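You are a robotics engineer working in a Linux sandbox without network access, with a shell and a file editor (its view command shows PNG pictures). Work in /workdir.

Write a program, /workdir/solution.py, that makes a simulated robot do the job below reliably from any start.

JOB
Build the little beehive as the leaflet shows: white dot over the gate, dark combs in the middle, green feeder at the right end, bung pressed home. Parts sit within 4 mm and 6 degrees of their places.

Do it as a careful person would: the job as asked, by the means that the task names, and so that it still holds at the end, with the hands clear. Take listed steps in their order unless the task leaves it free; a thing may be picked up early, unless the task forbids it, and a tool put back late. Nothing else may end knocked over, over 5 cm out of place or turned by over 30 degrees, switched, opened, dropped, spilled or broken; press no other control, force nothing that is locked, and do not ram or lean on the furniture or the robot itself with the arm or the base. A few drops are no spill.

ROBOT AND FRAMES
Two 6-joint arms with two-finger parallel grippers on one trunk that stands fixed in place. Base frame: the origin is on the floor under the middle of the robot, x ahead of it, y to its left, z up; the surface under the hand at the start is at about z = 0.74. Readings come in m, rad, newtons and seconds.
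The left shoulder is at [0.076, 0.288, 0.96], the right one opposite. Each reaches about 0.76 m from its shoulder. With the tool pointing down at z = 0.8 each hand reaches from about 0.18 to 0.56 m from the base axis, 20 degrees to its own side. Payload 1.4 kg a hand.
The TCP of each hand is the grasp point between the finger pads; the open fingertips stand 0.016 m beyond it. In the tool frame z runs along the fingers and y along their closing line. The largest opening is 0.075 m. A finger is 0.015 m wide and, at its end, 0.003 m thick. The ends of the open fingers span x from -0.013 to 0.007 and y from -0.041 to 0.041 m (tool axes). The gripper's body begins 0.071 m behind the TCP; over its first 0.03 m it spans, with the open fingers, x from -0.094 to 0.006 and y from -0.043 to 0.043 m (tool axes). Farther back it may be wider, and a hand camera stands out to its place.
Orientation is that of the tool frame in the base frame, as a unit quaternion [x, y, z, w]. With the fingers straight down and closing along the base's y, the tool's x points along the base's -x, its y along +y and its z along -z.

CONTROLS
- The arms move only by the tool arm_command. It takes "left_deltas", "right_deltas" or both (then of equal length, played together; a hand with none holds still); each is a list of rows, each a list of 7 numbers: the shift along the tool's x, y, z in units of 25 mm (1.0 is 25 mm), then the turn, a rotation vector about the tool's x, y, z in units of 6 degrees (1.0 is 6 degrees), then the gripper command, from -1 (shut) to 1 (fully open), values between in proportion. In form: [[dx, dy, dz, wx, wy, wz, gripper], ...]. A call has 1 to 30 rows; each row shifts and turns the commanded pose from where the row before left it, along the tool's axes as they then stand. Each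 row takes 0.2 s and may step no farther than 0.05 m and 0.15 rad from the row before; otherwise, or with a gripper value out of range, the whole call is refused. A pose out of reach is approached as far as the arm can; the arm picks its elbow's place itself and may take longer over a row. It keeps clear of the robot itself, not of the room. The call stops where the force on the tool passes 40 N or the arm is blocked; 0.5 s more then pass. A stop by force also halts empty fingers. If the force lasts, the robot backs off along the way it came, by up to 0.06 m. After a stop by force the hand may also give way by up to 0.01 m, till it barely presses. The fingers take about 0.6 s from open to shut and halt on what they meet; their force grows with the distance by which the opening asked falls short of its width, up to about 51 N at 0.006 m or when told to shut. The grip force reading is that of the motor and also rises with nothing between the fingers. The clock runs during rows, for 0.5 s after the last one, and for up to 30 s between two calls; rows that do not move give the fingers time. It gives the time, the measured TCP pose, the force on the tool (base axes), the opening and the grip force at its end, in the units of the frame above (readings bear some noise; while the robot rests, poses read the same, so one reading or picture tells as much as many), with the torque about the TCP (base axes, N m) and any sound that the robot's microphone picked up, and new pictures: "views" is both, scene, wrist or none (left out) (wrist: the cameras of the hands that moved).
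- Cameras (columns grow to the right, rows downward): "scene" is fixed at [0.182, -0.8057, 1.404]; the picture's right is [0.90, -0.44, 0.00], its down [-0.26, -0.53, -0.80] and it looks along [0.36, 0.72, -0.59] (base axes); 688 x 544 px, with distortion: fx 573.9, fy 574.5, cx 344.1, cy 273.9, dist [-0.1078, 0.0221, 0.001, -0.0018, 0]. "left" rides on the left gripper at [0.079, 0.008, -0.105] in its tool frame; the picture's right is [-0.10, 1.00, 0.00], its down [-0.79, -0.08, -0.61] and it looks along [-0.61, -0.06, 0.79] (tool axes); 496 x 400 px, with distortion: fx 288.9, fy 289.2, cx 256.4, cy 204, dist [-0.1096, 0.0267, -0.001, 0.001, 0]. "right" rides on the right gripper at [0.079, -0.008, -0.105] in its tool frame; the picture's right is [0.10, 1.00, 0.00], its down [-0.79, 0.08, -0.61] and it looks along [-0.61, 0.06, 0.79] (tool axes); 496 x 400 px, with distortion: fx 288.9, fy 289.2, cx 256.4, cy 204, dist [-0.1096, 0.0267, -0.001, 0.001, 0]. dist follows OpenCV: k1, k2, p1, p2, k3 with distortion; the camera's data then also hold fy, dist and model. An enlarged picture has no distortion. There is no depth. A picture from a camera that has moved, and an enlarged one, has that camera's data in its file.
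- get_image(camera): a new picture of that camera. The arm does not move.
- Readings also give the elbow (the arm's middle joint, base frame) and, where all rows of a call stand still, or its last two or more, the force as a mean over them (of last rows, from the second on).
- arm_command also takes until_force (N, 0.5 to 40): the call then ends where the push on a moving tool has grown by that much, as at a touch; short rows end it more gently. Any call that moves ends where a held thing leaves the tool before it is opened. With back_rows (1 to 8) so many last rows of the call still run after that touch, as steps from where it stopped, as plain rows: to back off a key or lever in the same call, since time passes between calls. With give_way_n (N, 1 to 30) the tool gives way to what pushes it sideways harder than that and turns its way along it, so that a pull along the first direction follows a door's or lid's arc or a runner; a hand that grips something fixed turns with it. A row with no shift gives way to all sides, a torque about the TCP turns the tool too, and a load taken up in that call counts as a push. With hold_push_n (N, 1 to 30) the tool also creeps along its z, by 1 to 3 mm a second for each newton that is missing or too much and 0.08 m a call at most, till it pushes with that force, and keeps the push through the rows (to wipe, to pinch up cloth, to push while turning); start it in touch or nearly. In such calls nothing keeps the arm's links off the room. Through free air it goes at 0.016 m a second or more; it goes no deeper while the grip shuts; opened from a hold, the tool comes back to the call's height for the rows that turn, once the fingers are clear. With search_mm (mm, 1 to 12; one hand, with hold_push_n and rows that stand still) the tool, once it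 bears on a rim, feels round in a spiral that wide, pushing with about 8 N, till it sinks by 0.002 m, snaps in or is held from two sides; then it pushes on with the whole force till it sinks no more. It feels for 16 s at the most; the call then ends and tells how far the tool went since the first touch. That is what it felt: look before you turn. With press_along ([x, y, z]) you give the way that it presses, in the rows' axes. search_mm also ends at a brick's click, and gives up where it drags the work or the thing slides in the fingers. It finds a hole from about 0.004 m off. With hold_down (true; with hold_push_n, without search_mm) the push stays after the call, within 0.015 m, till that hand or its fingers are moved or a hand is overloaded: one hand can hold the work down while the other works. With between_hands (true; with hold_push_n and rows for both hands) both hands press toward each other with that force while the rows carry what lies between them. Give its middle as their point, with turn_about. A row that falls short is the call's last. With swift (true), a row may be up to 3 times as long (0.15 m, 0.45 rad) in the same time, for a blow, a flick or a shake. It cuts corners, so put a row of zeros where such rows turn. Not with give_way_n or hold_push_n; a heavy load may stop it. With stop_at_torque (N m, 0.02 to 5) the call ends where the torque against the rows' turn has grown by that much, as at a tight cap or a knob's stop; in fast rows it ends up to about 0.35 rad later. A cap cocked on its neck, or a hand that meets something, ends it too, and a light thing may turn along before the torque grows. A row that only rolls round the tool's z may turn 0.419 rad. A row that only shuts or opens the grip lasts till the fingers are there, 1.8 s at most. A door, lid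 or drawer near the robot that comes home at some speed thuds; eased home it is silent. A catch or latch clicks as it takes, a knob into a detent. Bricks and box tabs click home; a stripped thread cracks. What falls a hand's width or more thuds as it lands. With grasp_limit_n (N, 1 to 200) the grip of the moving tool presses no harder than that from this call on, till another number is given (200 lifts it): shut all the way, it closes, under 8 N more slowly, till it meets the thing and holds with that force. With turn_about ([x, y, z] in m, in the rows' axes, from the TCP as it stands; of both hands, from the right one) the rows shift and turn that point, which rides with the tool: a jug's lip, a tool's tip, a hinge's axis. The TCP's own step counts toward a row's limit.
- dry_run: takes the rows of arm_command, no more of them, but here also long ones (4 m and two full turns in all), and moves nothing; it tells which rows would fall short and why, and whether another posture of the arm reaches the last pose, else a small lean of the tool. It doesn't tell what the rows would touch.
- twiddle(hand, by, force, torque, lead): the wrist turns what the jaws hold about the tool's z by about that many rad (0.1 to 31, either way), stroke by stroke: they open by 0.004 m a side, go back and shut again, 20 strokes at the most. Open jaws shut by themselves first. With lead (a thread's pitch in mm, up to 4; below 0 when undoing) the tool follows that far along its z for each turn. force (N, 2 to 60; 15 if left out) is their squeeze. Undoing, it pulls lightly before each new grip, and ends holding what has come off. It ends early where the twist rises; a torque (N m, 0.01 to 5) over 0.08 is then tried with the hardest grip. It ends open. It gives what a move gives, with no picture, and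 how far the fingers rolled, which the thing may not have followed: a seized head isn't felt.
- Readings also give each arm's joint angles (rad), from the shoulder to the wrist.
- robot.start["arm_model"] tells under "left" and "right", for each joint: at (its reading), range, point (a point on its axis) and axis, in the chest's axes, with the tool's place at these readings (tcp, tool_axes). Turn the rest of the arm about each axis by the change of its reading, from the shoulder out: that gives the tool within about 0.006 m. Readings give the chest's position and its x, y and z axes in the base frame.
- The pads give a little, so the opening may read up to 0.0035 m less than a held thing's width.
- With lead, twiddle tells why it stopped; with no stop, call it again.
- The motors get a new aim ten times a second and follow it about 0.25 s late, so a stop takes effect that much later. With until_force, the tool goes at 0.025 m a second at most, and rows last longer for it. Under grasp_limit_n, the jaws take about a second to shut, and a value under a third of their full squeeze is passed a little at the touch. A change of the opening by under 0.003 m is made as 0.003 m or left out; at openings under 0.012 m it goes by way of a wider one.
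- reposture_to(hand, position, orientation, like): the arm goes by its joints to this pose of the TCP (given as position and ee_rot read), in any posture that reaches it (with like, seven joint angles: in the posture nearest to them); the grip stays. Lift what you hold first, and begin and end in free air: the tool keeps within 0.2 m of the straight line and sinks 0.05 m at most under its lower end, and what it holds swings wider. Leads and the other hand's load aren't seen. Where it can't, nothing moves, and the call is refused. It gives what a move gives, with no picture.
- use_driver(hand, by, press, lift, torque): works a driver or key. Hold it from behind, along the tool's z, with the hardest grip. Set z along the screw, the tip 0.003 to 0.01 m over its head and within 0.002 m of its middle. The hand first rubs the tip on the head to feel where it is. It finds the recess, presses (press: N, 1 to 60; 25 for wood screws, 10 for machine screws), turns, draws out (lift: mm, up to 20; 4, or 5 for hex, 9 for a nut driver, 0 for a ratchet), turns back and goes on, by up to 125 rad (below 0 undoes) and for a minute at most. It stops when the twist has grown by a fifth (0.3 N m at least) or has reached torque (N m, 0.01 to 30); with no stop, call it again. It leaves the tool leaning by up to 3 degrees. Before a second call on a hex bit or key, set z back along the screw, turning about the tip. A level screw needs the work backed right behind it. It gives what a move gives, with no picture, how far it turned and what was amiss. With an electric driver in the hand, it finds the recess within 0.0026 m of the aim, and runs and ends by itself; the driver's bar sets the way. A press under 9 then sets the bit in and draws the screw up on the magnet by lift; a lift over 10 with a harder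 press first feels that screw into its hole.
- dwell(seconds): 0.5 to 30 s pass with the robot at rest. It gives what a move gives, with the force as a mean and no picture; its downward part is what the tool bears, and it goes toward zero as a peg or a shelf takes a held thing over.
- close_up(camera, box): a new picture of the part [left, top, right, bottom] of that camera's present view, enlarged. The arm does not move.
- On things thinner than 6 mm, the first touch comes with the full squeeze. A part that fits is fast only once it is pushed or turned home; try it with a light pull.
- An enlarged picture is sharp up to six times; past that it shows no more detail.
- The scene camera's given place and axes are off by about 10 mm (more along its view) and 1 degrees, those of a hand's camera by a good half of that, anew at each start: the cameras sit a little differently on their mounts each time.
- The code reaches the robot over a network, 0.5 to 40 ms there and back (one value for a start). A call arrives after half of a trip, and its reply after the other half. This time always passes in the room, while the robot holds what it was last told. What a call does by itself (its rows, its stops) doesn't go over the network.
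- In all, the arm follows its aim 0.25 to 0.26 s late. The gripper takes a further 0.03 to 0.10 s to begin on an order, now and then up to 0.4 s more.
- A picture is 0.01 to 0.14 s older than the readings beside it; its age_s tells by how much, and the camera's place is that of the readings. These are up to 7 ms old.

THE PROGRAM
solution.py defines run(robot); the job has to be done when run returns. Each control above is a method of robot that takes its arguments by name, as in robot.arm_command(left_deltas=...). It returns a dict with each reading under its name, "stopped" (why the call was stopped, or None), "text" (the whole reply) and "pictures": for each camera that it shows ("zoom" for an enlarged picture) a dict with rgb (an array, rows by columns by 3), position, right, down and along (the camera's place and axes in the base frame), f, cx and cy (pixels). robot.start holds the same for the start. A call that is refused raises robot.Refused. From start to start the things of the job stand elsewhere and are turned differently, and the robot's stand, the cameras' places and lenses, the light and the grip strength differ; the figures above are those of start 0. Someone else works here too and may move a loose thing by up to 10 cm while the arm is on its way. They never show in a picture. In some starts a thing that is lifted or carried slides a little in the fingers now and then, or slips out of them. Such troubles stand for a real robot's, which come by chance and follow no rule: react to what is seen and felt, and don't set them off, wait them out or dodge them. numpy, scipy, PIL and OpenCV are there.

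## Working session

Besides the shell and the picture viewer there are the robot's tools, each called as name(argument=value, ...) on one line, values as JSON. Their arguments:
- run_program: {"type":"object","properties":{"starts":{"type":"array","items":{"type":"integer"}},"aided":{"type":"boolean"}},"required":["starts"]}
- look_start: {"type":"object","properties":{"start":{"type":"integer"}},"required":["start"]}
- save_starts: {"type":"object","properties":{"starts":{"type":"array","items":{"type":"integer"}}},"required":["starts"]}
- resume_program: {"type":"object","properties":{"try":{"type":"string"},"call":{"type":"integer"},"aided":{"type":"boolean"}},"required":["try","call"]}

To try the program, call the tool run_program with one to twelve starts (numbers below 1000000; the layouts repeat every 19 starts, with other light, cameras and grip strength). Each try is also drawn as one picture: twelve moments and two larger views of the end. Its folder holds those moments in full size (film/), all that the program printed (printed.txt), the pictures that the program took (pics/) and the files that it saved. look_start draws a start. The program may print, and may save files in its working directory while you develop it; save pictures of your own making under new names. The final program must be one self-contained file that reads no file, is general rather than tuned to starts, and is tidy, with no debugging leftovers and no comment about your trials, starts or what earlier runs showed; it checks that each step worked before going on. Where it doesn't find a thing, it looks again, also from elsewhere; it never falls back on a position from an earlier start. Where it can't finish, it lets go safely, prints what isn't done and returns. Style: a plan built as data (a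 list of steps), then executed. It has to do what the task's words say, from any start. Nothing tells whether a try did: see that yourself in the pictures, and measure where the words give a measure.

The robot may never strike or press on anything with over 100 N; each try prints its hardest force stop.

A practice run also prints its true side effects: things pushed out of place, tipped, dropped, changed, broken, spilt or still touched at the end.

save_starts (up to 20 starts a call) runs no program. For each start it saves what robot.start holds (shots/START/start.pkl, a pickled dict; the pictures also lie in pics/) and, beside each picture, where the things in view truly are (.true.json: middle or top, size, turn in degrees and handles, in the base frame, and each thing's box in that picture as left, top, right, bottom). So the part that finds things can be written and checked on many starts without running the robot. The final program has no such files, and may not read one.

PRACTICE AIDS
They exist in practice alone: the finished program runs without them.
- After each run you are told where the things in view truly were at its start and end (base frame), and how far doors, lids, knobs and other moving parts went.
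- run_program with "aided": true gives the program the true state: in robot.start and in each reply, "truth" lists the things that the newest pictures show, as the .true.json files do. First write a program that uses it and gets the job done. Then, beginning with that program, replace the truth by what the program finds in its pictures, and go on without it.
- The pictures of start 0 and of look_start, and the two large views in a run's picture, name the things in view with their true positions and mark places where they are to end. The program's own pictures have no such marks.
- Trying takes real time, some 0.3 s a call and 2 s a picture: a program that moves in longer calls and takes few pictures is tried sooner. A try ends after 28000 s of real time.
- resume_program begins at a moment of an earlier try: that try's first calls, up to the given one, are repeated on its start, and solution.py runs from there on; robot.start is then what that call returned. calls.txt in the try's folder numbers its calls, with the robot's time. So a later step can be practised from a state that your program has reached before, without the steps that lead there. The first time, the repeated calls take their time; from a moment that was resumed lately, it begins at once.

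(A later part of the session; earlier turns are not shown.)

```bash
cd /workdir/dev; cat s6_plan.py
```

```text
from s5_find import *  #dev

# ---------------------------------------------------------------- the parts, and how to hold them

LEANS = (12, 25, 35, 45, 54, 62, 70)
ROUND = range(0, 360, 20)
LIFT, SLIDE = False, True
TIP = (3, 0, 12)


def hand_spheres(opening):
    """Centres and radii of spheres that cover a hand."""
    body = [(-44, 0, -120, 33), (-44, 0, -165, 36), (-44, 0, -225, 42), (10, 0, -114, 10), (35, 0, -114, 10), (60, 0, -114, 11)]
    body += [(x, y, z, 8) for x, z in ((85.5, -106.5), (88.5, -123.5), (78.5, -116.5), (95.5, -113.5)) for y in (-12, 12)]
    body += [(x, y, -78, 17) for x in (-82, -44, -7) for y in (-29, 0, 29)]
    finger = [(x, 14, -62, 9) for x in (-69, -46, -23, 0)] + [(x, 12, -46, 8) for x in (-53, -26, 1)]
    finger += [(-38, 8, -30, 6.5), (2, 8, -30, 6.5)]
    tip = [(-22, 3.3, -12, 3.3), (5, 3.3, -12, 3.3), (-13, 2.5, 0, 2.5), (5, 2.5, 0, 2.5), (-3.5, 1.5, 14, 1.5), (5.4, 1.5, 14, 1.5)]
    rows = np.array(body + [(x, s * (y + 500 * opening), z, r) for x, y, z, r in finger + tip for s in (-1, 1)]) / 1000
    return rows[:, :3], rows[:, 3]


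CENTRES, RADII = hand_spheres(0)
FINGERS = CENTRES[:, 2] > -0.04
RADII, COUNTS = RADII + np.where(FINGERS, -0.003, 0.002), np.where(FINGERS, 2.0, 1.0)


def distances(P, bodies, far=0.07):
    """How far points are from the nearest body, up to `far`."""
    flat_P = P.reshape(-1, 3)
    d = np.full(len(flat_P), far)
    low = np.nonzero(flat_P[:, 2] < max([apply(b.T, b.shape.corners)[:, 2].max() for b in bodies] + [-9]) + far)[0]
    x, y, z = flat_P[low].T.copy()
    for body in bodies:
        box = apply(body.T, body.shape.corners)
        (x0, y0, z0), (x1, y1, z1) = box.min(0) - far, box.max(0) + far
        near = low[(x > x0) & (x < x1) & (y > y0) & (y < y1) & (z > z0) & (z < z1)]
        for chunk in np.array_split(near, len(near) // 20000 + 1) if len(near) else ():
            d[chunk] = np.minimum(d[chunk], body.shape.depth(apply(inv(body.T), flat_P[chunk])))
    return d.reshape(P.shape[:-1])


def carried(T, P):
    """Points (..., n, 3) that ride on poses (..., 4, 4)."""
    return P @ np.swapaxes(T[..., :3, :3], -1, -2) + T[..., None, :3, 3]


def raised(T, height):
    T = T.copy()
    T[..., 2, 3] += height
    return T


def crowding(clear):
    """The cost of passing this close to something."""
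    return np.where(clear < 0, np.inf, 2.5 * np.maximum(1 - clear / 0.014, 0) ** 2)


class Kind:
    """A sort of part: its shape, how many ways round it looks the same, its weight, and its grasps.

    Each spot is (point, headings, width, opening, cost, whether the part may only be slid), in mm and degrees;
    `pad` is the point between the fingers that goes there.
    """

    def __init__(self, shape, turns=1, weight=0.0, rise=0.03, spots=(), pad=(0, 0, 0), passable=False, skews=()):
        self.shape, self.turns, self.weight, self.rise, self.skews = shape, turns, weight, rise, skews
        self.round = turns > 2
        size = shape.hi - shape.lo
        grid = [np.linspace(a, b, int(n / 0.022) + 2) for a, b, n in zip(shape.lo, shape.hi, size)]
        P = np.stack(np.meshgrid(*grid), -1).reshape(-1, 3)
        self.skin = P[((P == shape.lo) | (P == shape.hi)).any(1)]
        rows = [(pose(np.array(point) / 1000, tool_axes(*np.radians([heading, lean]))) @ pose(np.array(pad) / -1000),
                 width / 1000, opening / 1000, cost + (lean / 48) ** 2, slide)
                for point, headings, width, opening, cost, slide in spots for heading in headings for lean in LEANS]
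        if rows:
            G, width, opening, cost, slide = (np.array(column) for column in zip(*rows))
            spheres = np.array([hand_spheres(each)[0] for each in opening])
            P = carried(G, spheres)
            own = np.min([distances(P + UP * h, [Body("", shape, np.eye(4))]) for h in (0, 0.02, 0.045)], 0) - RADII
            cost = cost + crowding(own[:, ~FINGERS].min(1))
            ok = np.isfinite(cost)
            self.G, self.width, self.opening, self.cost, self.slide, self.spheres, P = (
                each[ok] for each in (G, width, opening, cost, slide, spheres, P))
            apart = np.array([(np.linalg.norm(p[:, None] - P[:, None], axis=3) - RADII - RADII[:, None]).min((1, 2))
                              for p in P]) if passable else None
            self.clash = None if apart is None else crowding(0.5 * (apart - 0.016))

    def unlike(self, G):
        """How far each grasp is from this one."""
        return ((self.G - G) ** 2).sum((1, 2)) / 0.05 + ((self.G - G)[:, :3, 3] ** 2).sum(1) / 0.02 ** 2

    def nearest(self, G):
        """The grasp for lifting that is most like this one."""
        return np.where(self.slide, np.inf, self.unlike(G)).argmin()

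    def skewed(self, angle):
        """The grasps with the hand turned about the upright; it reaches farther, for the closing fingers squeeze the part outward."""
        S = self.G.copy()
        S[:, :3, 3] += 0.035 * abs(angle) ** 1.5 * unit(self.G[:, :3, 2] * (1, 1, 0))
        S[:, :3, :3] = rz(angle) @ self.G[:, :3, :3]
        return S

    def copies(self, T):
        """The poses in which the part looks the same."""
        return np.array([T @ flat(0, 0, 0, 2 * math.pi * k / self.turns) for k in range(self.turns)])


def frame_kind(shape):
    spots = [((0, y, 99), (h,), 18, 31, (y / 36) ** 2, LIFT)
             for h in (90, -90) for y in np.sign(h) * np.array([-42, -28, -14, 0, 20])]
    return Kind(shape, 2, 0.8, 0.11, spots, passable=True)


def make_kinds():
    posts = [((x, -68, 36), (0, 90, 180, 270), 20, 42, cost, way) for x in (-34, 34) for cost, way in ((8, LIFT), (0, SLIDE))]
    rails = [((x, 96.6, 36), (0, 180), 11, 34, 1, SLIDE) for x in (-70, 0, 70)]
    rails += [((x, y, 36), (90, 270), 11, 34, 1, SLIDE) for x in (-124.8, 124.8) for y in (-15, 50)]
    walls = [((x, y, 100), (0, 180), 14, 40, (x / 40) ** 2, LIFT) for x in (-68, -34, 0, 34, 68) for y in (-66, 66)]
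    walls += [((x, y, 98), (90, 270), 14, 40, 3 + abs(y) / 20, LIFT) for x in (-111, 111) for y in (-30, 0, 30)]
    handle = [((x, 0, 85), (0, 180), 20, 46, (x / 30) ** 2, LIFT) for x in (-39, -30, -16, 0, 16, 30, 39)]
    handle += [((x, 0, 93), (0, 180), 20, 46, 0, SLIDE) for x in (-24, 0, 24)]
    return {
        "floor": Kind(floor_shape(), 1, 3.5, 0.025, posts + rails),
        "gate": Kind(gate_shape(), 2, 0.2, 0.035, [((x, 0, 36), (0, 180), 8, 32, abs(x) / 8, LIFT) for x in (-12, 0, 12)]),
        "box": Kind(box_shape(), 1, 3.6, 0.05, walls),
        "comb": frame_kind(frame_shape(DARK, 9.9)),
        "foundation": frame_kind(frame_shape(PINE, 1)),
        "feeder": frame_kind(feeder_shape()),
        "crown board": Kind(crown_shape(), 2, 1.3, 0.03, [((0, 0, 15), ROUND, 52, 75, 0, LIFT)], TIP),
        "bung": Kind(bung_shape(), len(ROUND), 0.2, 0.04, [((0, 0, 22), ROUND, 38, 58, 0, LIFT)], TIP),
        "roof": Kind(roof_shape(), 2, 3.5, 0.075, handle, passable=True, skews=(15, 28, 40, 50)),
        "frame": Kind(any_frame_shape(), 2),
        "rack": Kind(rack_shape(), 2), "gate block": Kind(holder_shape(), 2), "leaflet": Kind(leaflet_shape())}


class Part(Body):
    def __init__(self, name, kind, T):
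        super().__init__(name, kind.shape, T)
        self.kind, self.snapped, self.pushes, self.haunts, self.troubled = kind, False, 0, [], False
        self.sureness = 0.0 if name in ("floor", "box", "frame") else np.inf  # of its way round, or a frame's sort
        self.votes = np.zeros(3)


# ---------------------------------------------------------------- planning

HANDS = tuple(SIDE)
REGRASP, HANDOVER = 9.0, 6.0
SKIMP = 0.015  # by how much less than usual a part may be lifted at the end of an arm's reach


def spacing(T, shape, bodies):
    """The least gap, seen from above, between a shape's outline at poses (..., 4, 4) and the bodies' outlines."""
    mine = carried(T, shape.corners)[..., :2]
    least = np.full(T.shape[:-2], 1.0)
    for body in bodies:
        theirs = apply(body.T, body.shape.corners)[:, :2]
        axes = np.concatenate([np.broadcast_to(body.T[:2, :3], T[..., :2, :3].shape), T[..., :2, :3]], -1)
        axes = axes / np.maximum(np.linalg.norm(axes, axis=-2, keepdims=True), 0.3)
        a, b = mine @ axes, theirs @ axes
        apart = np.maximum(a.min(-2) - b.max(-2), b.min(-2) - a.max(-2))
        least = np.minimum(least, np.where(np.linalg.norm(axes, axis=-2) > 0.9, apart, -1).max(-1))
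    return least


def level_poses(x, y, z, yaw):
    x, y, z, yaw = np.broadcast_arrays(x, y, z, yaw)
    T = np.tile(np.eye(4), x.shape + (1, 1))
    T[..., 0, 0], T[..., 0, 1], T[..., 1, 0], T[..., 1, 1] = np.cos(yaw), -np.sin(yaw), np.sin(yaw), np.cos(yaw)
    T[..., :3, 3] = np.stack([x, y, z], -1)
    return T


class Planner:
    """Chooses grasps, resting places on the way and the hive's site, from what the arms can reach."""

    def __init__(self, arms, room, parts):
        self.arms, self.room, self.parts, self.rng = arms, room, parts, np.random.default_rng(0)
        self.table, self.shunned, self.least_toil = None, {}, -np.inf
        self.daring = False  # whether to make do with the last of the arms' reach, and with less room

    def map_table(self, seen):
        """Notes the area that the things stand on and, from the points seen of it, where the table begins."""
        used = np.vstack([apply(part.T, part.shape.corners)[:, :2] for part in self.parts])
        self.table = ConvexHull(used).equations
        near = min(np.percentile(seen[:, 0], 0.1), used[:, 0].min()) - 0.015
        self.room[0].local = pose((max(near - self.room[0].shape.lo[0], 0.0), 0, 0))

    def others(self, part):
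        """The parts that stay behind when this one is taken."""
        return [other for other in self.parts if part not in other.line() and not isinstance(other.line()[-1], Arm)]

    def on_table(self, T, shape):
        """Whether the shape keeps to the area that the things stood on at first, which is surely table."""
        P = carried(T, shape.corners)[..., :2]
        return (P @ self.table[:, :2].T + self.table[:, 2]).max((-1, -2)) < 0.02

    def holding(self, kind, stations, bodies, rise, itself=(), spheres=None, spare=0.07):
        """The cost [station, hand, grasp] of holding a part at each station, and of lifting it straight up.

        It rises steeply where a joint has less than `spare` (rad) left.
        """
        T = (stations[:, None] if stations.ndim == 3 else stations) @ kind.G
        cost = np.empty((len(T), 2, len(kind.G)))
        above, barely = (raised(T, np.where(kind.slide, 0.03, max(height, 0.04))) for height in (rise, rise - SKIMP))
        for h, arm in enumerate(self.arms.values()):
            margin, least = arm.joints_for(T)[1], -0.01 if self.daring else 0.02
            ok = margin > least
            margin[ok] = np.minimum(margin[ok], arm.joints_for(above[ok])[1] + 0.02)
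            cost[:, h] = np.where(margin > least, 3 * np.maximum(1 - margin / 0.3, 0) ** 2 + 200 * np.maximum(spare - margin, 0), np.inf)
            short = ok & (margin <= least)
            cost[:, h][short] = np.where(arm.joints_for(barely[short])[1] > least - 0.02, 6 + 200 * spare, np.inf)
        s, g = np.nonzero(np.isfinite(cost).any(1))
        P = carried(T[s, g], kind.spheres[g] if spheres is None else spheres)
        d = np.minimum(distances(P, bodies), distances(P + 0.035 * UP, bodies))
        d = np.minimum(d, distances(P, itself) + np.where(FINGERS, -0.002, 0.008))
        cost[s, :, g] += crowding(((d - RADII) * COUNTS).min(1) / (1 + kind.weight / 5) + 0.003 * self.daring)[:, None]
        return cost + kind.cost / 2

    def stuck(self, part, stations):
        """The cost [station, 1, grasp] of sliding: infinite where something stands in the straight way."""
        start, others, t = part.T, self.others(part), np.linspace(0.15, 0.85, 6)[:, None]
        turn = wrap(np.arctan2(stations[:, 1, 0], stations[:, 0, 0]) - yaw_of(start))
        p = start[:3, 3] + t[..., None] * (stations[:, :3, 3] - start[:3, 3])
        way = level_poses(p[..., 0], p[..., 1], TABLE_Z, yaw_of(start) + t * turn)
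        free = (spacing(way, part.shape, others) > min(0.004, spacing(start, part.shape, others))).all(0)
        return np.where(part.kind.slide & ~free[:, None, None], np.inf, 0)

    def picking(self, part, starts):
        """The cost [hand, grasp] of taking a part, and the turn by which the closing fingers are to set it straight."""
        kind, others = part.kind, self.others(part)
        riders = [other for other in self.parts if other.parent is part]
        cost = self.holding(kind, starts, others + riders + self.room, kind.rise).min(0)
        skew = np.zeros(cost.shape)
        for angle in np.radians([s * a for a in kind.skews for s in (-1, 1)]):
            turned = starts[:, None] @ kind.skewed(angle) @ np.linalg.inv(kind.G)
            wide = self.holding(kind, turned, others + self.room, kind.rise, [part], hand_spheres(OPEN)[0])
            room = spacing(turned, kind.shape, others)[:, None]
            wide = (wide + np.where(room > -0.012, 450 * np.maximum(0.012 - room, 0), np.inf)).min(0) + 2.5 + 10 * angle ** 2
            cost, skew = np.minimum(cost, wide), np.where(wide < cost, angle, skew)
        return cost + self.shunned.get(part, 0.0), skew

    def shun(self, part, hand, g):
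        """Makes a grasp that failed, and those much like it, less attractive."""
        alike, part.troubled = np.exp(-part.kind.unlike(part.kind.G[g])), True
        self.shunned[part] = self.shunned.get(part, 0.0) + 2.5 * np.outer(np.array(HANDS) == hand, alike)

    def table_stations(self, part, count):
        """Free places on the table near a part, upright."""
        n = 6000
        x, y = (part.T[:2, 3] + self.rng.normal(size=(n, 2)) * self.rng.uniform(0.02, 0.16, (n, 1))).T
        T = level_poses(x, y, TABLE_Z, self.rng.uniform(0, 2 * math.pi, n))
        return T[self.on_table(T, part.shape) & (spacing(T, part.shape, self.others(part)) > 0.02)][:count]

    def air_stations(self, part):
        """Places between the two arms where a part may change hands."""
        T = level_poses(*np.meshgrid((0.35, 0.4, 0.45), (-0.06, 0, 0.06), (0.87, 0.92, 0.96), np.radians(range(0, 360, 20))))
        T = T.reshape(-1, 4, 4)
        return T[distances(carried(T, part.kind.skin), self.others(part) + self.room).min(1) > 0.04]

    def ways(self, part, starts, far):
        """All ways of coming to hold a part: rounds of (cost [hand, grasp], the moves that lead to each)."""
        kind, others = part.kind, self.others(part)
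        if isinstance(part.parent, Arm):
            cost = np.full((2, len(kind.G)), np.inf)
            cost[HANDS.index(part.parent.side), kind.nearest(inv(part.local))] = 0.0
            rounds = [(cost, lambda h, g: [])]
        else:
            cost, skew = self.picking(part, starts)
            rounds = [(cost, lambda h, g: [("take", HANDS[h], g, skew[h, g])])]
        if not far:
            return rounds
        table = self.table_stations(part, 260)
        at_table = self.holding(kind, table, others + self.room, kind.rise)
        moved = 8 * np.linalg.norm(table[:, :2, 3] - part.T[:2, 3], axis=1)

        def regrasp(cost, moves, extra):
            down = (cost + at_table + extra).reshape(len(table), -1)
            up = (down.min(1) + moved + REGRASP)[:, None, None] + at_table

            def trace(h, g):
                s = up[:, h, g].argmin()
                return moves(*np.unravel_index(down[s].argmin(), cost.shape)) + [("put", table[s]), ("take", HANDS[h], g, 0)]
            return up.min(0), trace

        def handover(cost, moves):
            across = (cost + at_air)[:, ::-1, :, None] + kind.clash + at_air[:, :, None, :] + HANDOVER

            def trace(h, g):
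                s, first = np.unravel_index(across[:, h, :, g].argmin(), across[:, h, :, g].shape)
                return moves(1 - h, first) + [("pass", air[s], HANDS[h], g)]
            return across.min((0, 2)), trace

        if len(table):
            rounds.append(regrasp(*rounds[0], self.stuck(part, table)))
            rounds.append(regrasp(*rounds[1], 0.0))
        if kind.clash is not None:
            air = self.air_stations(part)
            at_air = self.holding(kind, air, others + self.room, 0.0) + np.where(kind.slide, np.inf, 0)
            rounds += [handover(*each) for each in rounds] if len(air) else []
        return rounds

    def route(self, part, goal, afresh=False):
        """The cheapest list of moves that brings a part to its goal, or None; `afresh` asks for another grasp."""
        kind, others, goals, moves = part.kind, self.others(part), part.kind.copies(goal), None
        for far, self.daring in ((False, False), (True, False), (True, True)):
            placing = self.holding(kind, goals, others + self.room, kind.rise, spheres=hand_spheres(kind.width.max())[0])
            placing += np.where(kind.slide & (goal[2, 3] > TABLE_Z + 0.005), np.inf, 0)
            placing += self.stuck(part, goals)
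            rounds = self.ways(part, part.T[None], far)
            total = np.array([cost + placing for cost, _ in rounds])
            total[0] += 30 * afresh
            if total.min() < (np.inf if far else REGRASP):
                k, s, h, g = np.unravel_index(total.argmin(), total.shape)
                self.last = total.min()  #dev
                moves = rounds[k][1](h, g) + [("put", goals[s])]
                break
        self.daring = False
        return moves

    def site(self, jobs, leeway):
        """Where to build: the pose of the floor from which all (part, place on the floor) are easiest to do.

        The floor may stay where it is if that costs no more than `leeway` over the site that was chosen before.
        """
        floor = jobs[0][0]
        ways = [[cost for cost, _ in self.ways(part, part.kind.copies(part.T), not part.kind.round)] for part, _ in jobs]
        if self.toil(floor.T[None], jobs, ways, True, 0.08) < self.least_toil + leeway:
            return floor.T

        def free(spots, most):
            heaps = [level_poses(*some.T[:2], TABLE_Z, some[:, 2]) for some in np.array_split(spots, len(spots) // 20000 + 1)]
            heaps = [T[self.on_table(T, floor.shape)] for T in heaps]
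            return np.concatenate([T[spacing(T, floor.shape, self.others(floor)) > 0.008] for T in heaps])[:most]

        def best(sites, count, hindered=True):
            toil = [self.toil(sites[k:k + 200], jobs, ways, hindered) for k in range(0, len(sites), 200)]
            return sites[np.argsort(np.concatenate(toil))[:count]]

        spots = self.rng.uniform((0.42, -0.15, -math.pi), (0.76, 0.3, math.pi), (300000, 3))
        sites = free(spots[np.argsort(spots[:, 0] + self.rng.exponential(0.15, len(spots)))], 2500)
        sites = best(best(np.concatenate([floor.T[None], sites]), 80, False), 5)
        for _ in range(3):
            spots = np.array([(*site[:2, 3], yaw_of(site)) for site in sites] * 100)
            sites = best(np.concatenate([sites, free(spots + self.rng.normal(size=spots.shape) * (0.008, 0.008, 0.07), 40)]), 5)
        self.least_toil = self.toil(sites[:1], jobs, ways, True)[0]
        return sites[0]

    def toil(self, sites, jobs, ways, hindered, spare=0.12):
        """The cost of building at each site; `hindered` counts in how the hive there hinders taking the parts."""
        floor = jobs[0][0]
        built, waiting = [], self.others(floor)
        total = 3 * np.maximum(1 - spacing(sites, floor.shape, waiting) / 0.03, 0) ** 2
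        for (part, place), (direct, *roundabout) in zip(jobs, ways):
            kind, waiting = part.kind, [other for other in waiting if other is not part]
            roundabout = np.minimum(np.min(roundabout + [direct + 30], 0), 60.0)
            if hindered and part is not floor:
                P = carried(np.linalg.inv(sites)[:, None] @ part.T @ kind.G, kind.spheres)
                free, direct = direct.min(), direct + crowding(((distances(P, built) - RADII) * COUNTS).min(-1))[:, None]
                roundabout = roundabout + np.minimum(direct.min((1, 2), keepdims=True), 99) - min(free, 99)
            inside = crowding((distances(carried(place @ kind.G, kind.spheres), built) - RADII)[:, ~FINGERS].min(1))
            placing = self.holding(kind, sites @ place, waiting + self.room, kind.rise, spare=spare) + inside
            placing += self.stuck(part, sites) if part is floor else np.where(kind.slide, np.inf, 0)
            stays = (sites == part.T).all((1, 2))
            total += np.where(stays, 0.0, np.minimum((np.minimum(direct, roundabout) + placing).min((1, 2)), 200))
            built.append(Body("", part.shape, place))
            self.detail = (self.detail if len(built) > 1 else []) + [total.copy()]  #dev
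        self.best, self.detail = total.min(), np.diff(np.array(self.detail)[:, total.argmin()], prepend=0)  #dev
        return total

    def figure(self, arm, q):
        """Centres and radii of spheres that cover an arm at joint readings (..., 6)."""
        centres, radii = hand_spheres(arm.gap if arm.held else max(arm.gap, arm.opening))
        elbow, wrist = np.moveaxis(arm.joints_at(q)[..., 1:3, :], -2, 0)
        forearm = np.stack([elbow + t * (wrist - elbow) for t in (0, 0.25, 0.5, 0.75, 1)], -2)
        return np.concatenate([carried(arm.pose_at(q), centres), forearm], -2), np.r_[radii, np.full(5, 0.055)]

    @staticmethod
    def headroom(arm, T, height):
        """How far a hand is to rise straight up from a pose: that high, or as little less as its reach asks."""
        heights = np.linspace(height, height - SKIMP - 0.005, 9)
        margin = arm.joints_for(np.array([raised(T, each) for each in heights]))[1]
        return heights[np.minimum(margin, 0).argmax()]

    def clearance(self, arm):
        """How far a hand, with what it holds, is from the things on the table."""
        P, radii = self.figure(arm, arm.q)
        if arm.held:
            P, radii = np.r_[P, apply(arm.held.T, arm.held.kind.skin)], np.r_[radii, np.zeros(len(arm.held.kind.skin))]
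        return (distances(P, self.others(arm.held) + self.room[:1]) - radii).min()

    def refuge(self, arm):
        """The nearest place on the table where the hand can put down what it holds."""
        part = arm.held
        table = self.table_stations(part, 260)
        cost = self.holding(part.kind, table, self.others(part) + self.room, 0.0)
        cost = cost[:, HANDS.index(arm.side), part.kind.nearest(inv(part.local))]
        if not np.isfinite(cost).any():
            raise Mishap(f"no room for the {part.name}")
        return table[(cost + 8 * np.linalg.norm(table[:, :2, 3] - part.T[:2, 3], axis=1)).argmin()]

    def landing(self, part):
        """Where a part would first touch something if it were lowered straight down."""
        drops = np.arange(0, 0.4, 0.003)
        clear = distances(apply(part.T, part.kind.skin) - drops[:, None, None] * UP, self.others(part) + self.room)
        return raised(part.T, -drops[(clear.min(1) < 0).argmax()])

    def parking(self, arm, eye, watched):
        """Joint readings at which an arm is out of the way, and hides few of these points from the scene camera."""
        side = SIDE[arm.side]
        T = np.array([pose(shoulder(arm.side) + [r * math.cos(a), r * math.sin(a), z], tool_axes(a + roll, lean))
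                      for a in side * np.radians([15, 35, 55, 75, 95]) for r in (0.22, 0.28) for z in (0.0, 0.05)
                      for lean in (0.1, 0.4) for roll in (-1.2, 0, 1.2)])
        q, margin = arm.joints_for(T)
        P, radii = self.figure(arm, q)
        aside = ((P - eye) ** 2).sum(-1)[..., None] - ((P - eye) @ unit(watched - eye).T) ** 2
        hidden = (aside < (radii[:, None] + 0.01) ** 2).any(1).mean(1)
        clear = (distances(P, self.room) - radii).min(1)
        return q[(hidden + 0.012 * np.abs(q[:, [0, 5]]).sum(1) + (margin < 0.15) + (clear < 0.02)).argmin()]

    def obstacles(self, arm):
        other = self.arms[OTHER[arm.side]]
        return self.others(arm.held) + self.room + other.bodies() + ([] if other.held is None else [other.held])

    def vantage(self, arm, part):
        """A pose from which a hand's camera has a part's broad side in plain view."""
        shape, bodies = part.shape, self.obstacles(arm)
        target, corners = apply(part.T, shape.centre), apply(part.T, shape.corners)
        at = shoulder(arm.side) + [(r * math.cos(a), r * math.sin(a), z) for a in np.radians(range(-75, 76, 15))
                                   for r in (0.25, 0.33, 0.41, 0.5) for z in (-0.09, -0.02, 0.05, 0.12)]
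        T = np.array([pose(p, tool_axes(math.atan2(y, x), np.clip(math.acos(-z) - 0.17, 0, 1.25)))
                      for p, (x, y, z) in zip(at, unit(target - at))])
        q, margin = arm.joints_for(T)
        P, radii = self.figure(arm, q)
        T = T[(margin > 0.1) & ((distances(P, bodies, 0.11) - radii).min(1) > 0.045)]
        if not len(T):
            raise Mishap(f"no view of the {part.name}")
        eyes, screens = (T @ arm.camera.local)[:, :3, 3], [body for body in bodies if body is not part]
        hidden = [(cast(eye, unit(corners - eye), screens)[0] < np.linalg.norm(corners - eye, axis=1) - 0.01).mean() for eye in eyes]
        facing = np.abs(unit(target - eyes) @ part.T[:3, (shape.hi - shape.lo)[:2].argmin()])
        return T[(np.linalg.norm(target - eyes, axis=1) / 0.3 - 1.5 * facing + 3 * np.array(hidden)).argmin()]

    def path(self, arm, goal, slide=False):
        """Joint readings, one a row, that lead to the goal's clear of everything, keeping a held part level."""
        held, start, bodies = arm.held, arm.q, self.obstacles(arm)
        ends = arm.pose_at(np.array([start, goal]))
        ups = held.local[:3, 2] if held else None
        t = np.linspace(0, 4, 33)
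        hats = np.maximum(1 - np.abs(t[:, None] - np.arange(5)), 0)

        def trace(knots):
            """Knots (..., 3, 6) hold the progress, a shift, a turn and a lean, on top of the straight way in joints."""
            u = hats[:, 1:4] @ knots[..., :1] + hats[:, 4:]
            bump = hats[:, 1:4] @ knots[..., 1:]
            T = arm.pose_at(start + u * (goal - start))
            if held:
                want = unit((1 - u) * (ends[0, :3, :3] @ ups) + u * (ends[1, :3, :3] @ ups))
                turn = Rotation.from_rotvec(np.cross(T[..., :3, :3] @ ups, want).reshape(-1, 3))
                T[..., :3, :3] = turn.as_matrix().reshape(T[..., :3, :3].shape) @ T[..., :3, :3]
            else:
                T[..., :3, :3] = T[..., :3, :3] @ Rotation.from_rotvec(bump.reshape(-1, 5)[:, 4:] * [0, 1, 0]).as_matrix().reshape(T[..., :3, :3].shape)
            T[..., :3, :3] = level_poses(0, 0, 0, bump[..., 3])[..., :3, :3] @ T[..., :3, :3]
            T[..., :3, 3] += bump[..., :3]
            if slide:
                T[..., 2, 3] = ends[0, 2, 3] + u[..., 0] * (ends[1, 2, 3] - ends[0, 2, 3])
            q, margin = arm.joints_for(T)
            P, radii = self.figure(arm, q)
            clear = (distances(P, bodies) - radii).min(-1)
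            if held:
                skin = carried(T @ held.local, held.kind.skin)
                clear = np.minimum(clear, distances(skin, [b for b in bodies if not (slide and b is self.room[0])]).min(-1))
            steps = np.linalg.norm(np.diff(T[..., :3, 3], axis=-2), axis=-1) + 0.12 * np.abs(np.diff(q, axis=-2)).max(-1)
            gone = np.pad(np.cumsum(steps, -1), [(0, 0)] * (steps.ndim - 1) + [(1, 0)])
            slope = 0.0 if slide else 0.2
            need = np.minimum(clear[..., :1] + slope * gone, clear[..., -1:] + slope * (gone[..., -1:] - gone))
            need = np.minimum(need - 0.003, 0.003 if slide else 0.016)
            reach = np.minimum(0.05, np.minimum(margin[..., :1], margin[..., -1:]) - 0.01)
            wrong = np.maximum(need - clear, 0) + 0.2 * np.maximum(reach - margin, 0) + np.maximum(steps.max(-1) - 0.09, 0)[..., None]
            near = (np.maximum(1 - clear[..., 1:] / 0.035, 0) ** 2 * steps).sum(-1)
            return gone[..., -1] + 4 * near + 60 * wrong.sum(-1), wrong.max(-1), q, gone, clear

        best = np.zeros((3, 6))
        best[:, 0] = (0.25, 0.5, 0.75)
        cost, wrong, q, gone, clear = trace(best)
        sigma = np.array([0.15, 0.05, 0.05, 0.05, 0.2, 0.2]) * (0.4 if slide else 1.0)
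        for attempt in range(14):
            if wrong <= 0 and (cost < 1.35 * gone[-1] or attempt >= 4):
                break
            scale = self.rng.uniform(0.1, 1.0 if attempt % 4 < 2 else 0.4, (40, 1, 1))
            knots = best + sigma * scale * (self.rng.normal(size=(40, 3, 6)) + self.rng.normal(size=(40, 1, 6)))
            if attempt == 0:
                knots[:20, :, 0] = (0.02, 0.5, 0.98)
                knots[:20, :, 3] = np.linspace(0.02, 0.17, 20)[:, None]
                knots[:20:2, :, [1, 2, 4, 5]] = 0
            knots[..., 0] = np.clip(knots[..., 0], 0, 1)
            tried = trace(knots)
            k = tried[0].argmin()
            if tried[0][k] < cost:
                best, (cost, wrong, q, gone, clear) = knots[k], (each[k] for each in tried)
        if wrong > 0.004:
            raise Mishap("no free way")
        pace = np.minimum(np.clip(0.9 * clear, 0.014, 0.045), 0.012 + 0.35 * np.minimum(gone, gone[-1] - gone))
        rows = np.r_[0, np.cumsum(np.diff(gone) / pace[1:] + 1e-9)]
        at = np.linspace(0, rows[-1], int(rows[-1]) + 3)[1:]
        return np.stack([np.interp(at, rows, each) for each in q.T], -1)
```

```bash
cd /workdir/dev; cat s4_arm.py; cat /tmp/a7.py; echo ------; cat /tmp/a8.py
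```

```text
from s3_see import *  #dev
import itertools

# ---------------------------------------------------------------- arms

OPEN = 0.075
CHOICES = np.array(list(itertools.product((0.0, 1.0), repeat=6)))
STIFFNESS = np.array([80.0, 80, 80, 10, 10, 10])
FLEX = 0.16  # how far the links give under a load, as a share of what the motors give
MASSES = ((1.4, 2), (1.2, 3), (0.4, 4), (0.9, 6))  # of each link, and how many joints bear it
LANDING = np.array([0.0010, 0.0025, 0.0025, 0.0022, 0.002, 0.002])  # how exactly each joint can be moved
MOST_URGE = np.array([0.008, 0.018, 0.018, 0.03, 0.03, 0.03])


class Mishap(Exception):
    """Something did not go as expected; the step is looked at anew."""


class Astray(Mishap):
    def __init__(self, part):
        super().__init__(f"the {part.name} is not where it was")
        self.part = part


def read_pose(reading, side):
    return pose(reading[side + "_position"], Rotation.from_quat(reading[side + "_ee_rot"]).as_matrix())


def camera_pose(picture):
    axes = np.c_[picture["right"], picture["down"], picture["along"]]
    return pose(picture["position"], Rotation.from_matrix(axes).as_matrix())


def miss_of(T, goal):
    """The shift and turn, in the room's axes, that would take a pose to the goal."""
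    return np.r_[goal[:3, 3] - T[:3, 3], rotvec(goal[:3, :3] @ T[:3, :3].T)]


class Servo:
    """Learns by how much the aims of an arm's joints must lead them, and where the commanded pose really is.

    State: per joint a bias, a dry friction, a friction that grows with the torque and a passing error;
    then the shift and turn of the commanded pose, and the weight in the hand.
    """
    PASSING, OFFSET, LOAD = slice(18, 24), slice(24, 30), 30

    def __init__(self, side, q):
        self.side = side
        self.x = np.r_[0, 2, -3, 0, 0, 0, 5, 6, 12, 8, 10.5, 11, 0, 140, 40, 60, 80, 0, np.zeros(13)] / 1000
        self.P = np.diag(np.r_[1.5, [4] * 5, 1.5, 3, 3, 3, 2, 2, 0, [35] * 4, 0, np.zeros(13)] ** 2) / 1e6
        self.restart(q)

    def forget(self, where, sigma):
        self.x[where] = self.P[where] = self.P[:, where] = 0.0
        self.P[where, where] = np.diag(np.square(sigma)) if np.ndim(sigma) else sigma ** 2

    def restart(self, q):
        """The commanded pose is the measured one."""
        self.forget(self.OFFSET, [0.0015] * 3 + [0.004] * 3)
        self.command, self.sense = fk(self.side, q), np.zeros(6)
        self.pivot = pose(self.command[:3, 3])

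    def bear(self, weight):
        self.forget(self.LOAD, 0.25 * weight)
        self.x[self.LOAD] = weight

    def offset(self):
        return self.pivot @ nudge(self.x[self.OFFSET]) @ inv(self.pivot)

    def aim(self):
        return ik(self.side, self.offset() @ self.command)[0]

    def step(self, aim):
        """The next step of the commanded pose towards this aim, and whether it gets there."""
        before, goal = self.command, inv(self.offset()) @ fk(self.side, aim)
        length, angle = gap(before, goal)
        parts = int(max(length / 0.048, angle / 0.145)) + 1
        self.command = goal if parts == 1 else blend(before, goal, 1 / parts)
        return twist(before, self.command), parts == 1

    def terms(self, q, lever):
        """The lead per unit of each state; `lever` is the lead per newton in the hand."""
        T, points, axes = chain(self.side, q)
        middles = [*(points[1:4] + points[2:5]) / 2, apply(T, (-0.044, 0, -0.1))]
        torque = sum(9.81 * mass * np.cross(axes, middle - points)[:, 2] * (np.arange(6) < joints)
                     for middle, (mass, joints) in zip(middles, MASSES))
        strain = np.abs(torque / STIFFNESS + self.x[self.LOAD] * lever)
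        return np.c_[np.eye(6), np.diag(self.sense), np.diag(self.sense * strain), np.eye(6), np.zeros((6, 6)), lever]

    def pass_by(self, change):
        keep = np.ones(len(self.x))
        keep[self.PASSING] = np.exp(-np.abs(change) / 0.15 - np.linalg.norm(change) / 1.0)
        self.x, self.P = self.x * keep, self.P * keep * keep[:, None] + np.diag((1 - keep ** 2) * 0.003 ** 2)

    def urge(self, more):
        """Leads joints that stuck by that much more."""
        self.x[self.PASSING] = np.clip(self.x[self.PASSING] + more, -MOST_URGE, MOST_URGE)
        self.P[self.PASSING, self.PASSING] += np.diag(more ** 2)

    def learn(self, aim, q, lever, moved):
        H = self.terms(q, lever)
        surprise, J = (aim - q - H @ self.x)[moved], jacobian(self.side, aim)
        back = np.linalg.solve(J.T @ J + 1e-5 * np.eye(6), J.T)
        H[:, self.OFFSET] = -back @ adjoint(inv(pose(fk(self.side, aim)[:3, 3])) @ self.pivot)
        H, loose = H[moved], 0.0007 * back[moved, :3]
        S = H @ self.P @ H.T + loose @ loose.T + 0.0022 ** 2 * np.eye(len(H))
        S += np.diag(np.maximum(surprise ** 2 / 4 - np.diag(S), 0))
        K = np.linalg.solve(S, H @ self.P).T
        self.x, self.P = self.x + K @ surprise, self.P - K @ S @ K.T


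class Arm(Body):
    """A hand at its true pose; it learns how far its readings are off."""

    def __init__(self, side, robot, belief, on_reply):
        mount = inv(read_pose(robot.start, side)) @ camera_pose(robot.start["pictures"][side])
        super().__init__(side, palm_shape())
        self.side, self.robot, self.belief, self.on_reply = side, robot, belief, on_reply
        self.error = np.zeros(18)  # joint offsets; shift and tilt of the shoulder; a passing error of the hand
        self.camera = Body(side + " camera", None, mount, self)
        self.fingers = [Body("finger", finger_shape(sign), None, self) for sign in (-1, 1)]
        self.limbs = [Body("limb", link_shape(*size)) for size in LIMBS]
        self.q, self.held = joints_of(side, robot.start[side + "_joint angles"]), None
        self.servo, self.flex, self.sagged = Servo(side, self.q), np.zeros(6), False
        usual = ik(side, pose(shoulder(side) + [0.35, 0, -0.1], tool_axes(0)))[0]
        mix = np.eye(18)
        mix[6:9, :6] = -jacobian(side, usual)[:3]
        sigma = np.r_[0.008, 0.012, 0.012, 0.055, 0.035, 0.05, [0.004] * 3, [0.007] * 3, [0.001] * 3, [0.003] * 3]
        self.unknown = mix @ np.diag(sigma ** 2) @ mix.T
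        belief.reset(self, self.unknown)
        self.read(robot.start)
        self.opening = self.gap
        self.calibrate(View(robot.start["pictures"][side], self.camera))

    def calibrate(self, view):
        """Finds how the camera really sits on the hand from where it shows the fingers."""
        given, cov, tried = self.camera.local, spread((5, 5, 9), 0.45), []
        for shift in itertools.product((-0.006, 0, 0.006), (-0.007, 0, 0.007), (-0.012, 0, 0.012)):
            self.camera.local = given @ pose(shift)
            share, count, _ = Fit([view], self.fingers, self.fingers, [self.camera], cov).run(56).quality()
            tried.append((share * count / (count + 20), self.camera.local[:3, 3]))
        self.camera.local = pose(max(tried, key=lambda each: each[0])[1], given[:3, :3])
        self.belief.reset(self.camera, cov)
        self.belief.absorb(self.belief.fit([view], self.fingers, self.fingers, 12))
        self.belief.fade(self.camera, np.ones(6), spread(0.4, 0.05))
        self.camera.shape = camera_shape(given, self.camera.local)

    def base(self):
        at = pose(shoulder(self.side))
        return at @ nudge(self.error[6:12]) @ inv(at)

    def pose_at(self, q):
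        return self.base() @ fk(self.side, q + self.error[:6] + self.flex) @ nudge(self.error[12:])

    def joints_for(self, T):
        return ik(self.side, inv(self.base()) @ T @ inv(nudge(self.error[12:])), self.error[:6] + self.flex)

    def joints_at(self, q):
        """Points on the joints from the shoulder to the wrist."""
        return apply(self.base(), chain(self.side, q + self.error[:6])[1][..., 1:5, :])

    def link(self):
        turn = np.kron(np.eye(2), self.local[:3, :3].T)
        return np.hstack([turn @ jacobian(self.side, self.q + self.error[:6]),
                          adjoint(inv(self.local) @ pose(shoulder(self.side))), np.eye(6)])

    def correct(self, change, found):
        self.error = self.error + change
        if found is not None:
            self.error[12:] = 0
            self.error[12:] = twist(self.pose_at(self.q), found)
        self.local = self.pose_at(self.q)

    def read(self, reading):
        side, before = self.side, self.q
        q = joints_of(side, reading[side + "_joint angles"])
        weight = np.array([7.0, 7, 7, 1, 1, 1])
        J, miss = jacobian(side, q) * weight[:, None], miss_of(fk(side, q), read_pose(reading, side)) * weight
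        self.q = q + np.linalg.solve(J.T @ J + np.eye(6), J.T @ miss)
        self.gap = reading[side + "_finger_gap"]
        moved = np.linalg.norm(self.q - before)
        if moved > 0.002:
            self.servo.pass_by(self.q - before)
            keep = math.exp(-moved / 0.6)
            self.error[12:] *= keep
            self.unsettle((1 - keep ** 2) * spread(1.0, 0.2) + spread(0.2, 0.04), keep)
        self.flex = -FLEX * self.effort(self.q, self.servo.x[Servo.LOAD] * UP)
        self.local = self.pose_at(self.q)
        for finger, sign in zip(self.fingers, (-1, 1)):
            finger.local = pose((0, sign * self.gap / 2, 0))
        points, across = self.joints_at(self.q), rz(self.q[0])[:, 1]
        for limb, a, b in zip(self.limbs, points, points[1:]):
            limb.local = pose(a, np.c_[np.cross(across, unit(b - a)), across, unit(b - a)])

    def effort(self, q, force):
        """How far the aim must lead each joint to put a force on what the hand holds."""
        T, points, axes = chain(self.side, q + self.error[:6])
        middle = T[:3, 3] if self.held is None else apply(T @ self.held.local, self.held.shape.centre)
        return np.cross(axes, middle - points) @ force / STIFFNESS

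    def bodies(self):
        return [self, self.camera] + self.fingers + self.limbs

    def unsettle(self, cov, keep=1.0):
        """Adds to the doubt about where the hand is just now."""
        full = np.zeros((18, 18))
        full[12:, 12:] = cov
        self.belief.fade(self, np.r_[np.ones(12), np.full(6, keep)], full)

    def send(self, aims):
        """Plays joint aims as rows. An arm that sags far under its load counts as blocked in a call's last row; that is no mishap."""
        fingers = np.clip(2 * self.opening / OPEN - 1, -1, 1)
        while aims:
            rows = []
            while aims and len(rows) < 30:
                step, there = self.servo.step(aims[0])
                rows.append(np.r_[step[:3] / 0.025, step[3:] / math.radians(6), fingers].tolist())
                aims = aims[1:] if there else aims
            reply = self.robot.arm_command(**{self.side + "_deltas": rows})
            self.on_reply(reply)
            stop = reply["stopped"] or ""
            self.sagged = f"row {len(rows)} " in stop and "blocked;" in stop
            if stop:
                self.servo.restart(self.q)
                if not self.sagged:
                    raise Mishap(stop)

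    def led(self, q, push=0.0):
        """The aim that brings the joints to these readings, and then presses down with so many newtons."""
        lever = self.effort(q, UP)
        return np.clip(q + self.servo.terms(q, lever) @ self.servo.x - push * lever, LOW + 0.012, HIGH - 0.012)

    def learn(self, aim, sense):
        """Learns from the joints that were drawn to where they are, in this sense, by this aim."""
        if min(aim[2], self.q[2]) > BEND + 0.2 and not self.sagged:
            self.servo.sense = sense
            self.servo.learn(aim, self.q, self.effort(self.q, UP), sense != 0)
            self.servo.sense = np.zeros(6)

    def arrive(self, aims, q):
        """Plays aims that lead to these joint readings, waits, and takes the strain off; tells the aim at rest."""
        self.servo.sense = np.zeros(6)
        rest = self.led(q)
        self.send(aims + [aims[-1], aims[-1], (aims[-1] + rest) / 2, rest])
        return rest

    def follow(self, path, learn=True):
        """Goes through joint readings, one a row, aiming ahead of each joint by its friction."""
        start, last, aims = self.q, self.q, []
        for q in path:
            self.servo.sense = np.clip(self.servo.sense + (q - last) / 0.002, -1, 1)
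            aims.append(self.led(q))
            last = q
        sense = np.trunc(1.1 * self.servo.sense) * (np.abs(path - start).max(0) > 0.004)
        self.arrive(aims, last)
        if learn:
            self.learn(aims[-1], sense)

    def glide(self, goal, step=0.012, learn=True):
        """Goes straight to a pose."""
        length, angle = gap(self.T, goal)
        n = int(max(length, angle / 3) / step) + 2
        q, margin = self.joints_for(np.array([blend(self.T, goal, (k + 1) / n) for k in range(n)]))
        if margin.min() < -0.06:
            raise Mishap("out of reach")
        self.follow(q, learn)

    def motions(self, offset):
        """How each joint moves a pose that rides on the hand."""
        J = jacobian(self.side, self.q + self.error[:6])
        J[:3] += np.cross(J[3:].T, self.T[:3, :3] @ offset[:3, 3]).T
        return J

    def settle(self, goal, within, offset=np.eye(4), tries=8, hover=0.0):
        """Brings a pose that rides on the hand to the goal, moving no more joints than is worth it.

        With `hover` it stays that far above, on the arc along which the shoulder alone will dip it to the goal.
        """
        within = np.r_[np.array(within[:3]) / 1000, np.radians(within[3:])]
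        axes = np.kron(np.eye(2), rz(-yaw_of(goal)) if goal[2, 2] > 0.9 else rz(-self.q[0] + self.q[5])) / within[:, None]
        more = np.zeros(6)
        if self.joints_for(shifted(goal, hover * UP) @ inv(offset))[1] < -0.03:
            raise Mishap("out of reach")
        for left in range(tries, -1, -1):
            J, before, shear = self.motions(offset), self.q, np.eye(6)
            if hover:
                shear[:, 2] = np.where(np.arange(6) == 2, 1.0, -J[:, 1] / J[2, 1])
            miss = axes @ (shear @ miss_of(self.T @ offset, goal) + np.r_[hover * UP, 0, 0, 0])
            if np.abs(miss).max() < 1 or not left:
                return np.abs(miss).max()
            A = (axes @ shear @ J) * CHOICES[:, None]
            steps = np.linalg.solve(A.transpose(0, 2, 1) @ A + 400 * np.eye(6), (miss @ A)[..., None])
            cost = ((miss - (A @ steps)[..., 0]) ** 2).sum(1) + ((A * LANDING) ** 2).sum((1, 2)) + 0.02 * CHOICES.sum(1)
            step = np.clip(steps[1 + cost[1:].argmin(), :, 0], -0.1, 0.1)
            sense = self.servo.sense = np.sign(np.round(step, 6))
            aim = self.led(before + step)
            rest = self.arrive([(aim + self.servo.aim()) / 2, aim], before + step)
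            moved = self.q - before
            slid = (np.abs(moved) > 0.004) & (moved * sense <= 0)
            stuck = (moved * sense < 0.3 * np.abs(step)) & ~slid
            self.learn(np.where(slid, rest, aim), np.where(slid, np.sign(moved), sense * ~stuck))
            more = stuck * np.minimum(0.5 * (np.abs(step) + more) + 1.3 * LANDING, MOST_URGE / 2)
            self.servo.urge(more * sense)

    def ease_to(self, aim, step=0.025, back=False):
        last = self.servo.aim()
        way = list(np.linspace(last, aim, int(np.abs(aim - last).max() / step) + 3)[1:]) + [aim]
        self.send(way + (way[::-1] + [last] if back else []))

    def dip(self, q, offset, depth):
        """Lowers a pose that rides on the hand by the shoulder alone; friction holds the other joints."""
        self.servo.sense = np.eye(6)[1]
        self.ease_to(self.led(q - depth / self.motions(offset)[2, 1] * self.servo.sense), 0.015)

    def press(self, force, q):
        """Presses down on what the hand bears on at these joint readings."""
        self.servo.sense = np.clip(-force * self.effort(q, UP) / 0.004, -1, 1)
        self.ease_to(self.led(q, force * (1 + FLEX)))

    def push(self, force, q):
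        """Presses like that for a moment only."""
        self.servo.sense = np.clip(-force * self.effort(q, UP) / 0.004, -1, 1)
        aim = self.led(q, force * (1 + FLEX))
        self.ease_to(aim, max(0.04, np.abs(aim - self.servo.aim()).max() / 9), back=True)

    def relax(self, q, weight=0.0):
        """Rests at these joint readings."""
        self.servo.sense = np.zeros(6)
        self.servo.bear(weight)
        self.ease_to(self.led(q), 0.04)

    def grip(self, opening):
        self.opening = opening
        self.send([self.servo.aim()] * 3)
import glob,re
import numpy as np
for nm in('roof','crow'):
  out=[]
  for d in sorted(glob.glob('/workdir/runs/0[234]*')):
    try: L=open(d+'/log.txt',errors='ignore').read().split('\n')
    except: continue
    if int(d.split('/')[-1][:3])<27: continue
    name=None
    for l in L:
        m=re.match(r'\[(\d+) \d+s \d+\] (\S+) ?(.*)',l)
        if not m: continue
        n,tag,rest=m.groups()
        if tag=='ROUTE': name=rest[:4]
        if tag=='left' and name==nm and '| err [' in rest:
            v=np.array([float(x) for x in re.findall(r'-?\d+\.?\d*',rest.split('|')[0])]); e=np.array([float(x) for x in re.findall(r'-?\d+\.?\d*',rest.split('|')[1])])
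            out.append((np.hypot(*v[:2]).round(1),np.hypot(*(v[:2]-e[:2])).round(1)))
  print(nm,' '.join(f'{a}|{b}' for a,b in sorted(out)))
------
from lab import *
import glob,re
rows=[]
for d in sorted(glob.glob('/workdir/runs/0[234]*')):
    if int(d.split('/')[-1][:3])<27: continue
    try: L=open(d+'/log.txt',errors='ignore').read().split('\n'); st,log=pickle.load(open(d+'/log.pkl','rb'))
    except: continue
    if 'pictures' not in st or 'scene' not in st['pictures']: continue
    eye=np.array(st['pictures']['scene']['position']); name=None
    for l in L:
        m=re.match(r'\[(\d+) \d+s \d+\] (\S+) ?(.*)',l)
        if not m: continue
        n,tag,rest=m.groups()
        if tag=='ROUTE': name=rest[:4]; R=rest
        if tag=='left' and name=='roof' and '| err [' in rest and int(n)<=len(log):
            v=np.array([float(x) for x in re.findall(r'-?\d+\.?\d*',rest.split('|')[0])]); e=np.array([float(x) for x in re.findall(r'-?\d+\.?\d*',rest.split('|')[1])])[:3]
            tr={t['name']:t for t in log[int(n)-1][2]['truth']}; b=tr['hive box']; r=tr['hive roof']
            w=rz(math.radians(b['yaw']))@e; c=np.array(b['centre']); u=unit((eye-c)*(1,1,0)); el=math.degrees(math.asin(unit(eye-c)[2]))
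            off=(np.array(r['centre'])-c)@rz(math.radians(b['yaw']))*1e3
            hand=re.findall(r'([lr])\d+\[',R)[-1] if re.findall(r'([lr])\d+\[',R) else '?'
            rows.append((w@u,w@np.cross(UP,u),w[2],v[2],w[0],w[1]))
            print(d[-8:],hand,'toward %.1f side %.1f up %.1f'%rows[-1][:3],'estz',v[2],'world',w[:2],'el %.0f az %.0f'%(el,math.degrees(math.atan2(u[1],u[0]))),'true off',off[:2])
r=np.array(rows); print(r.mean(0),r.std(0))
```

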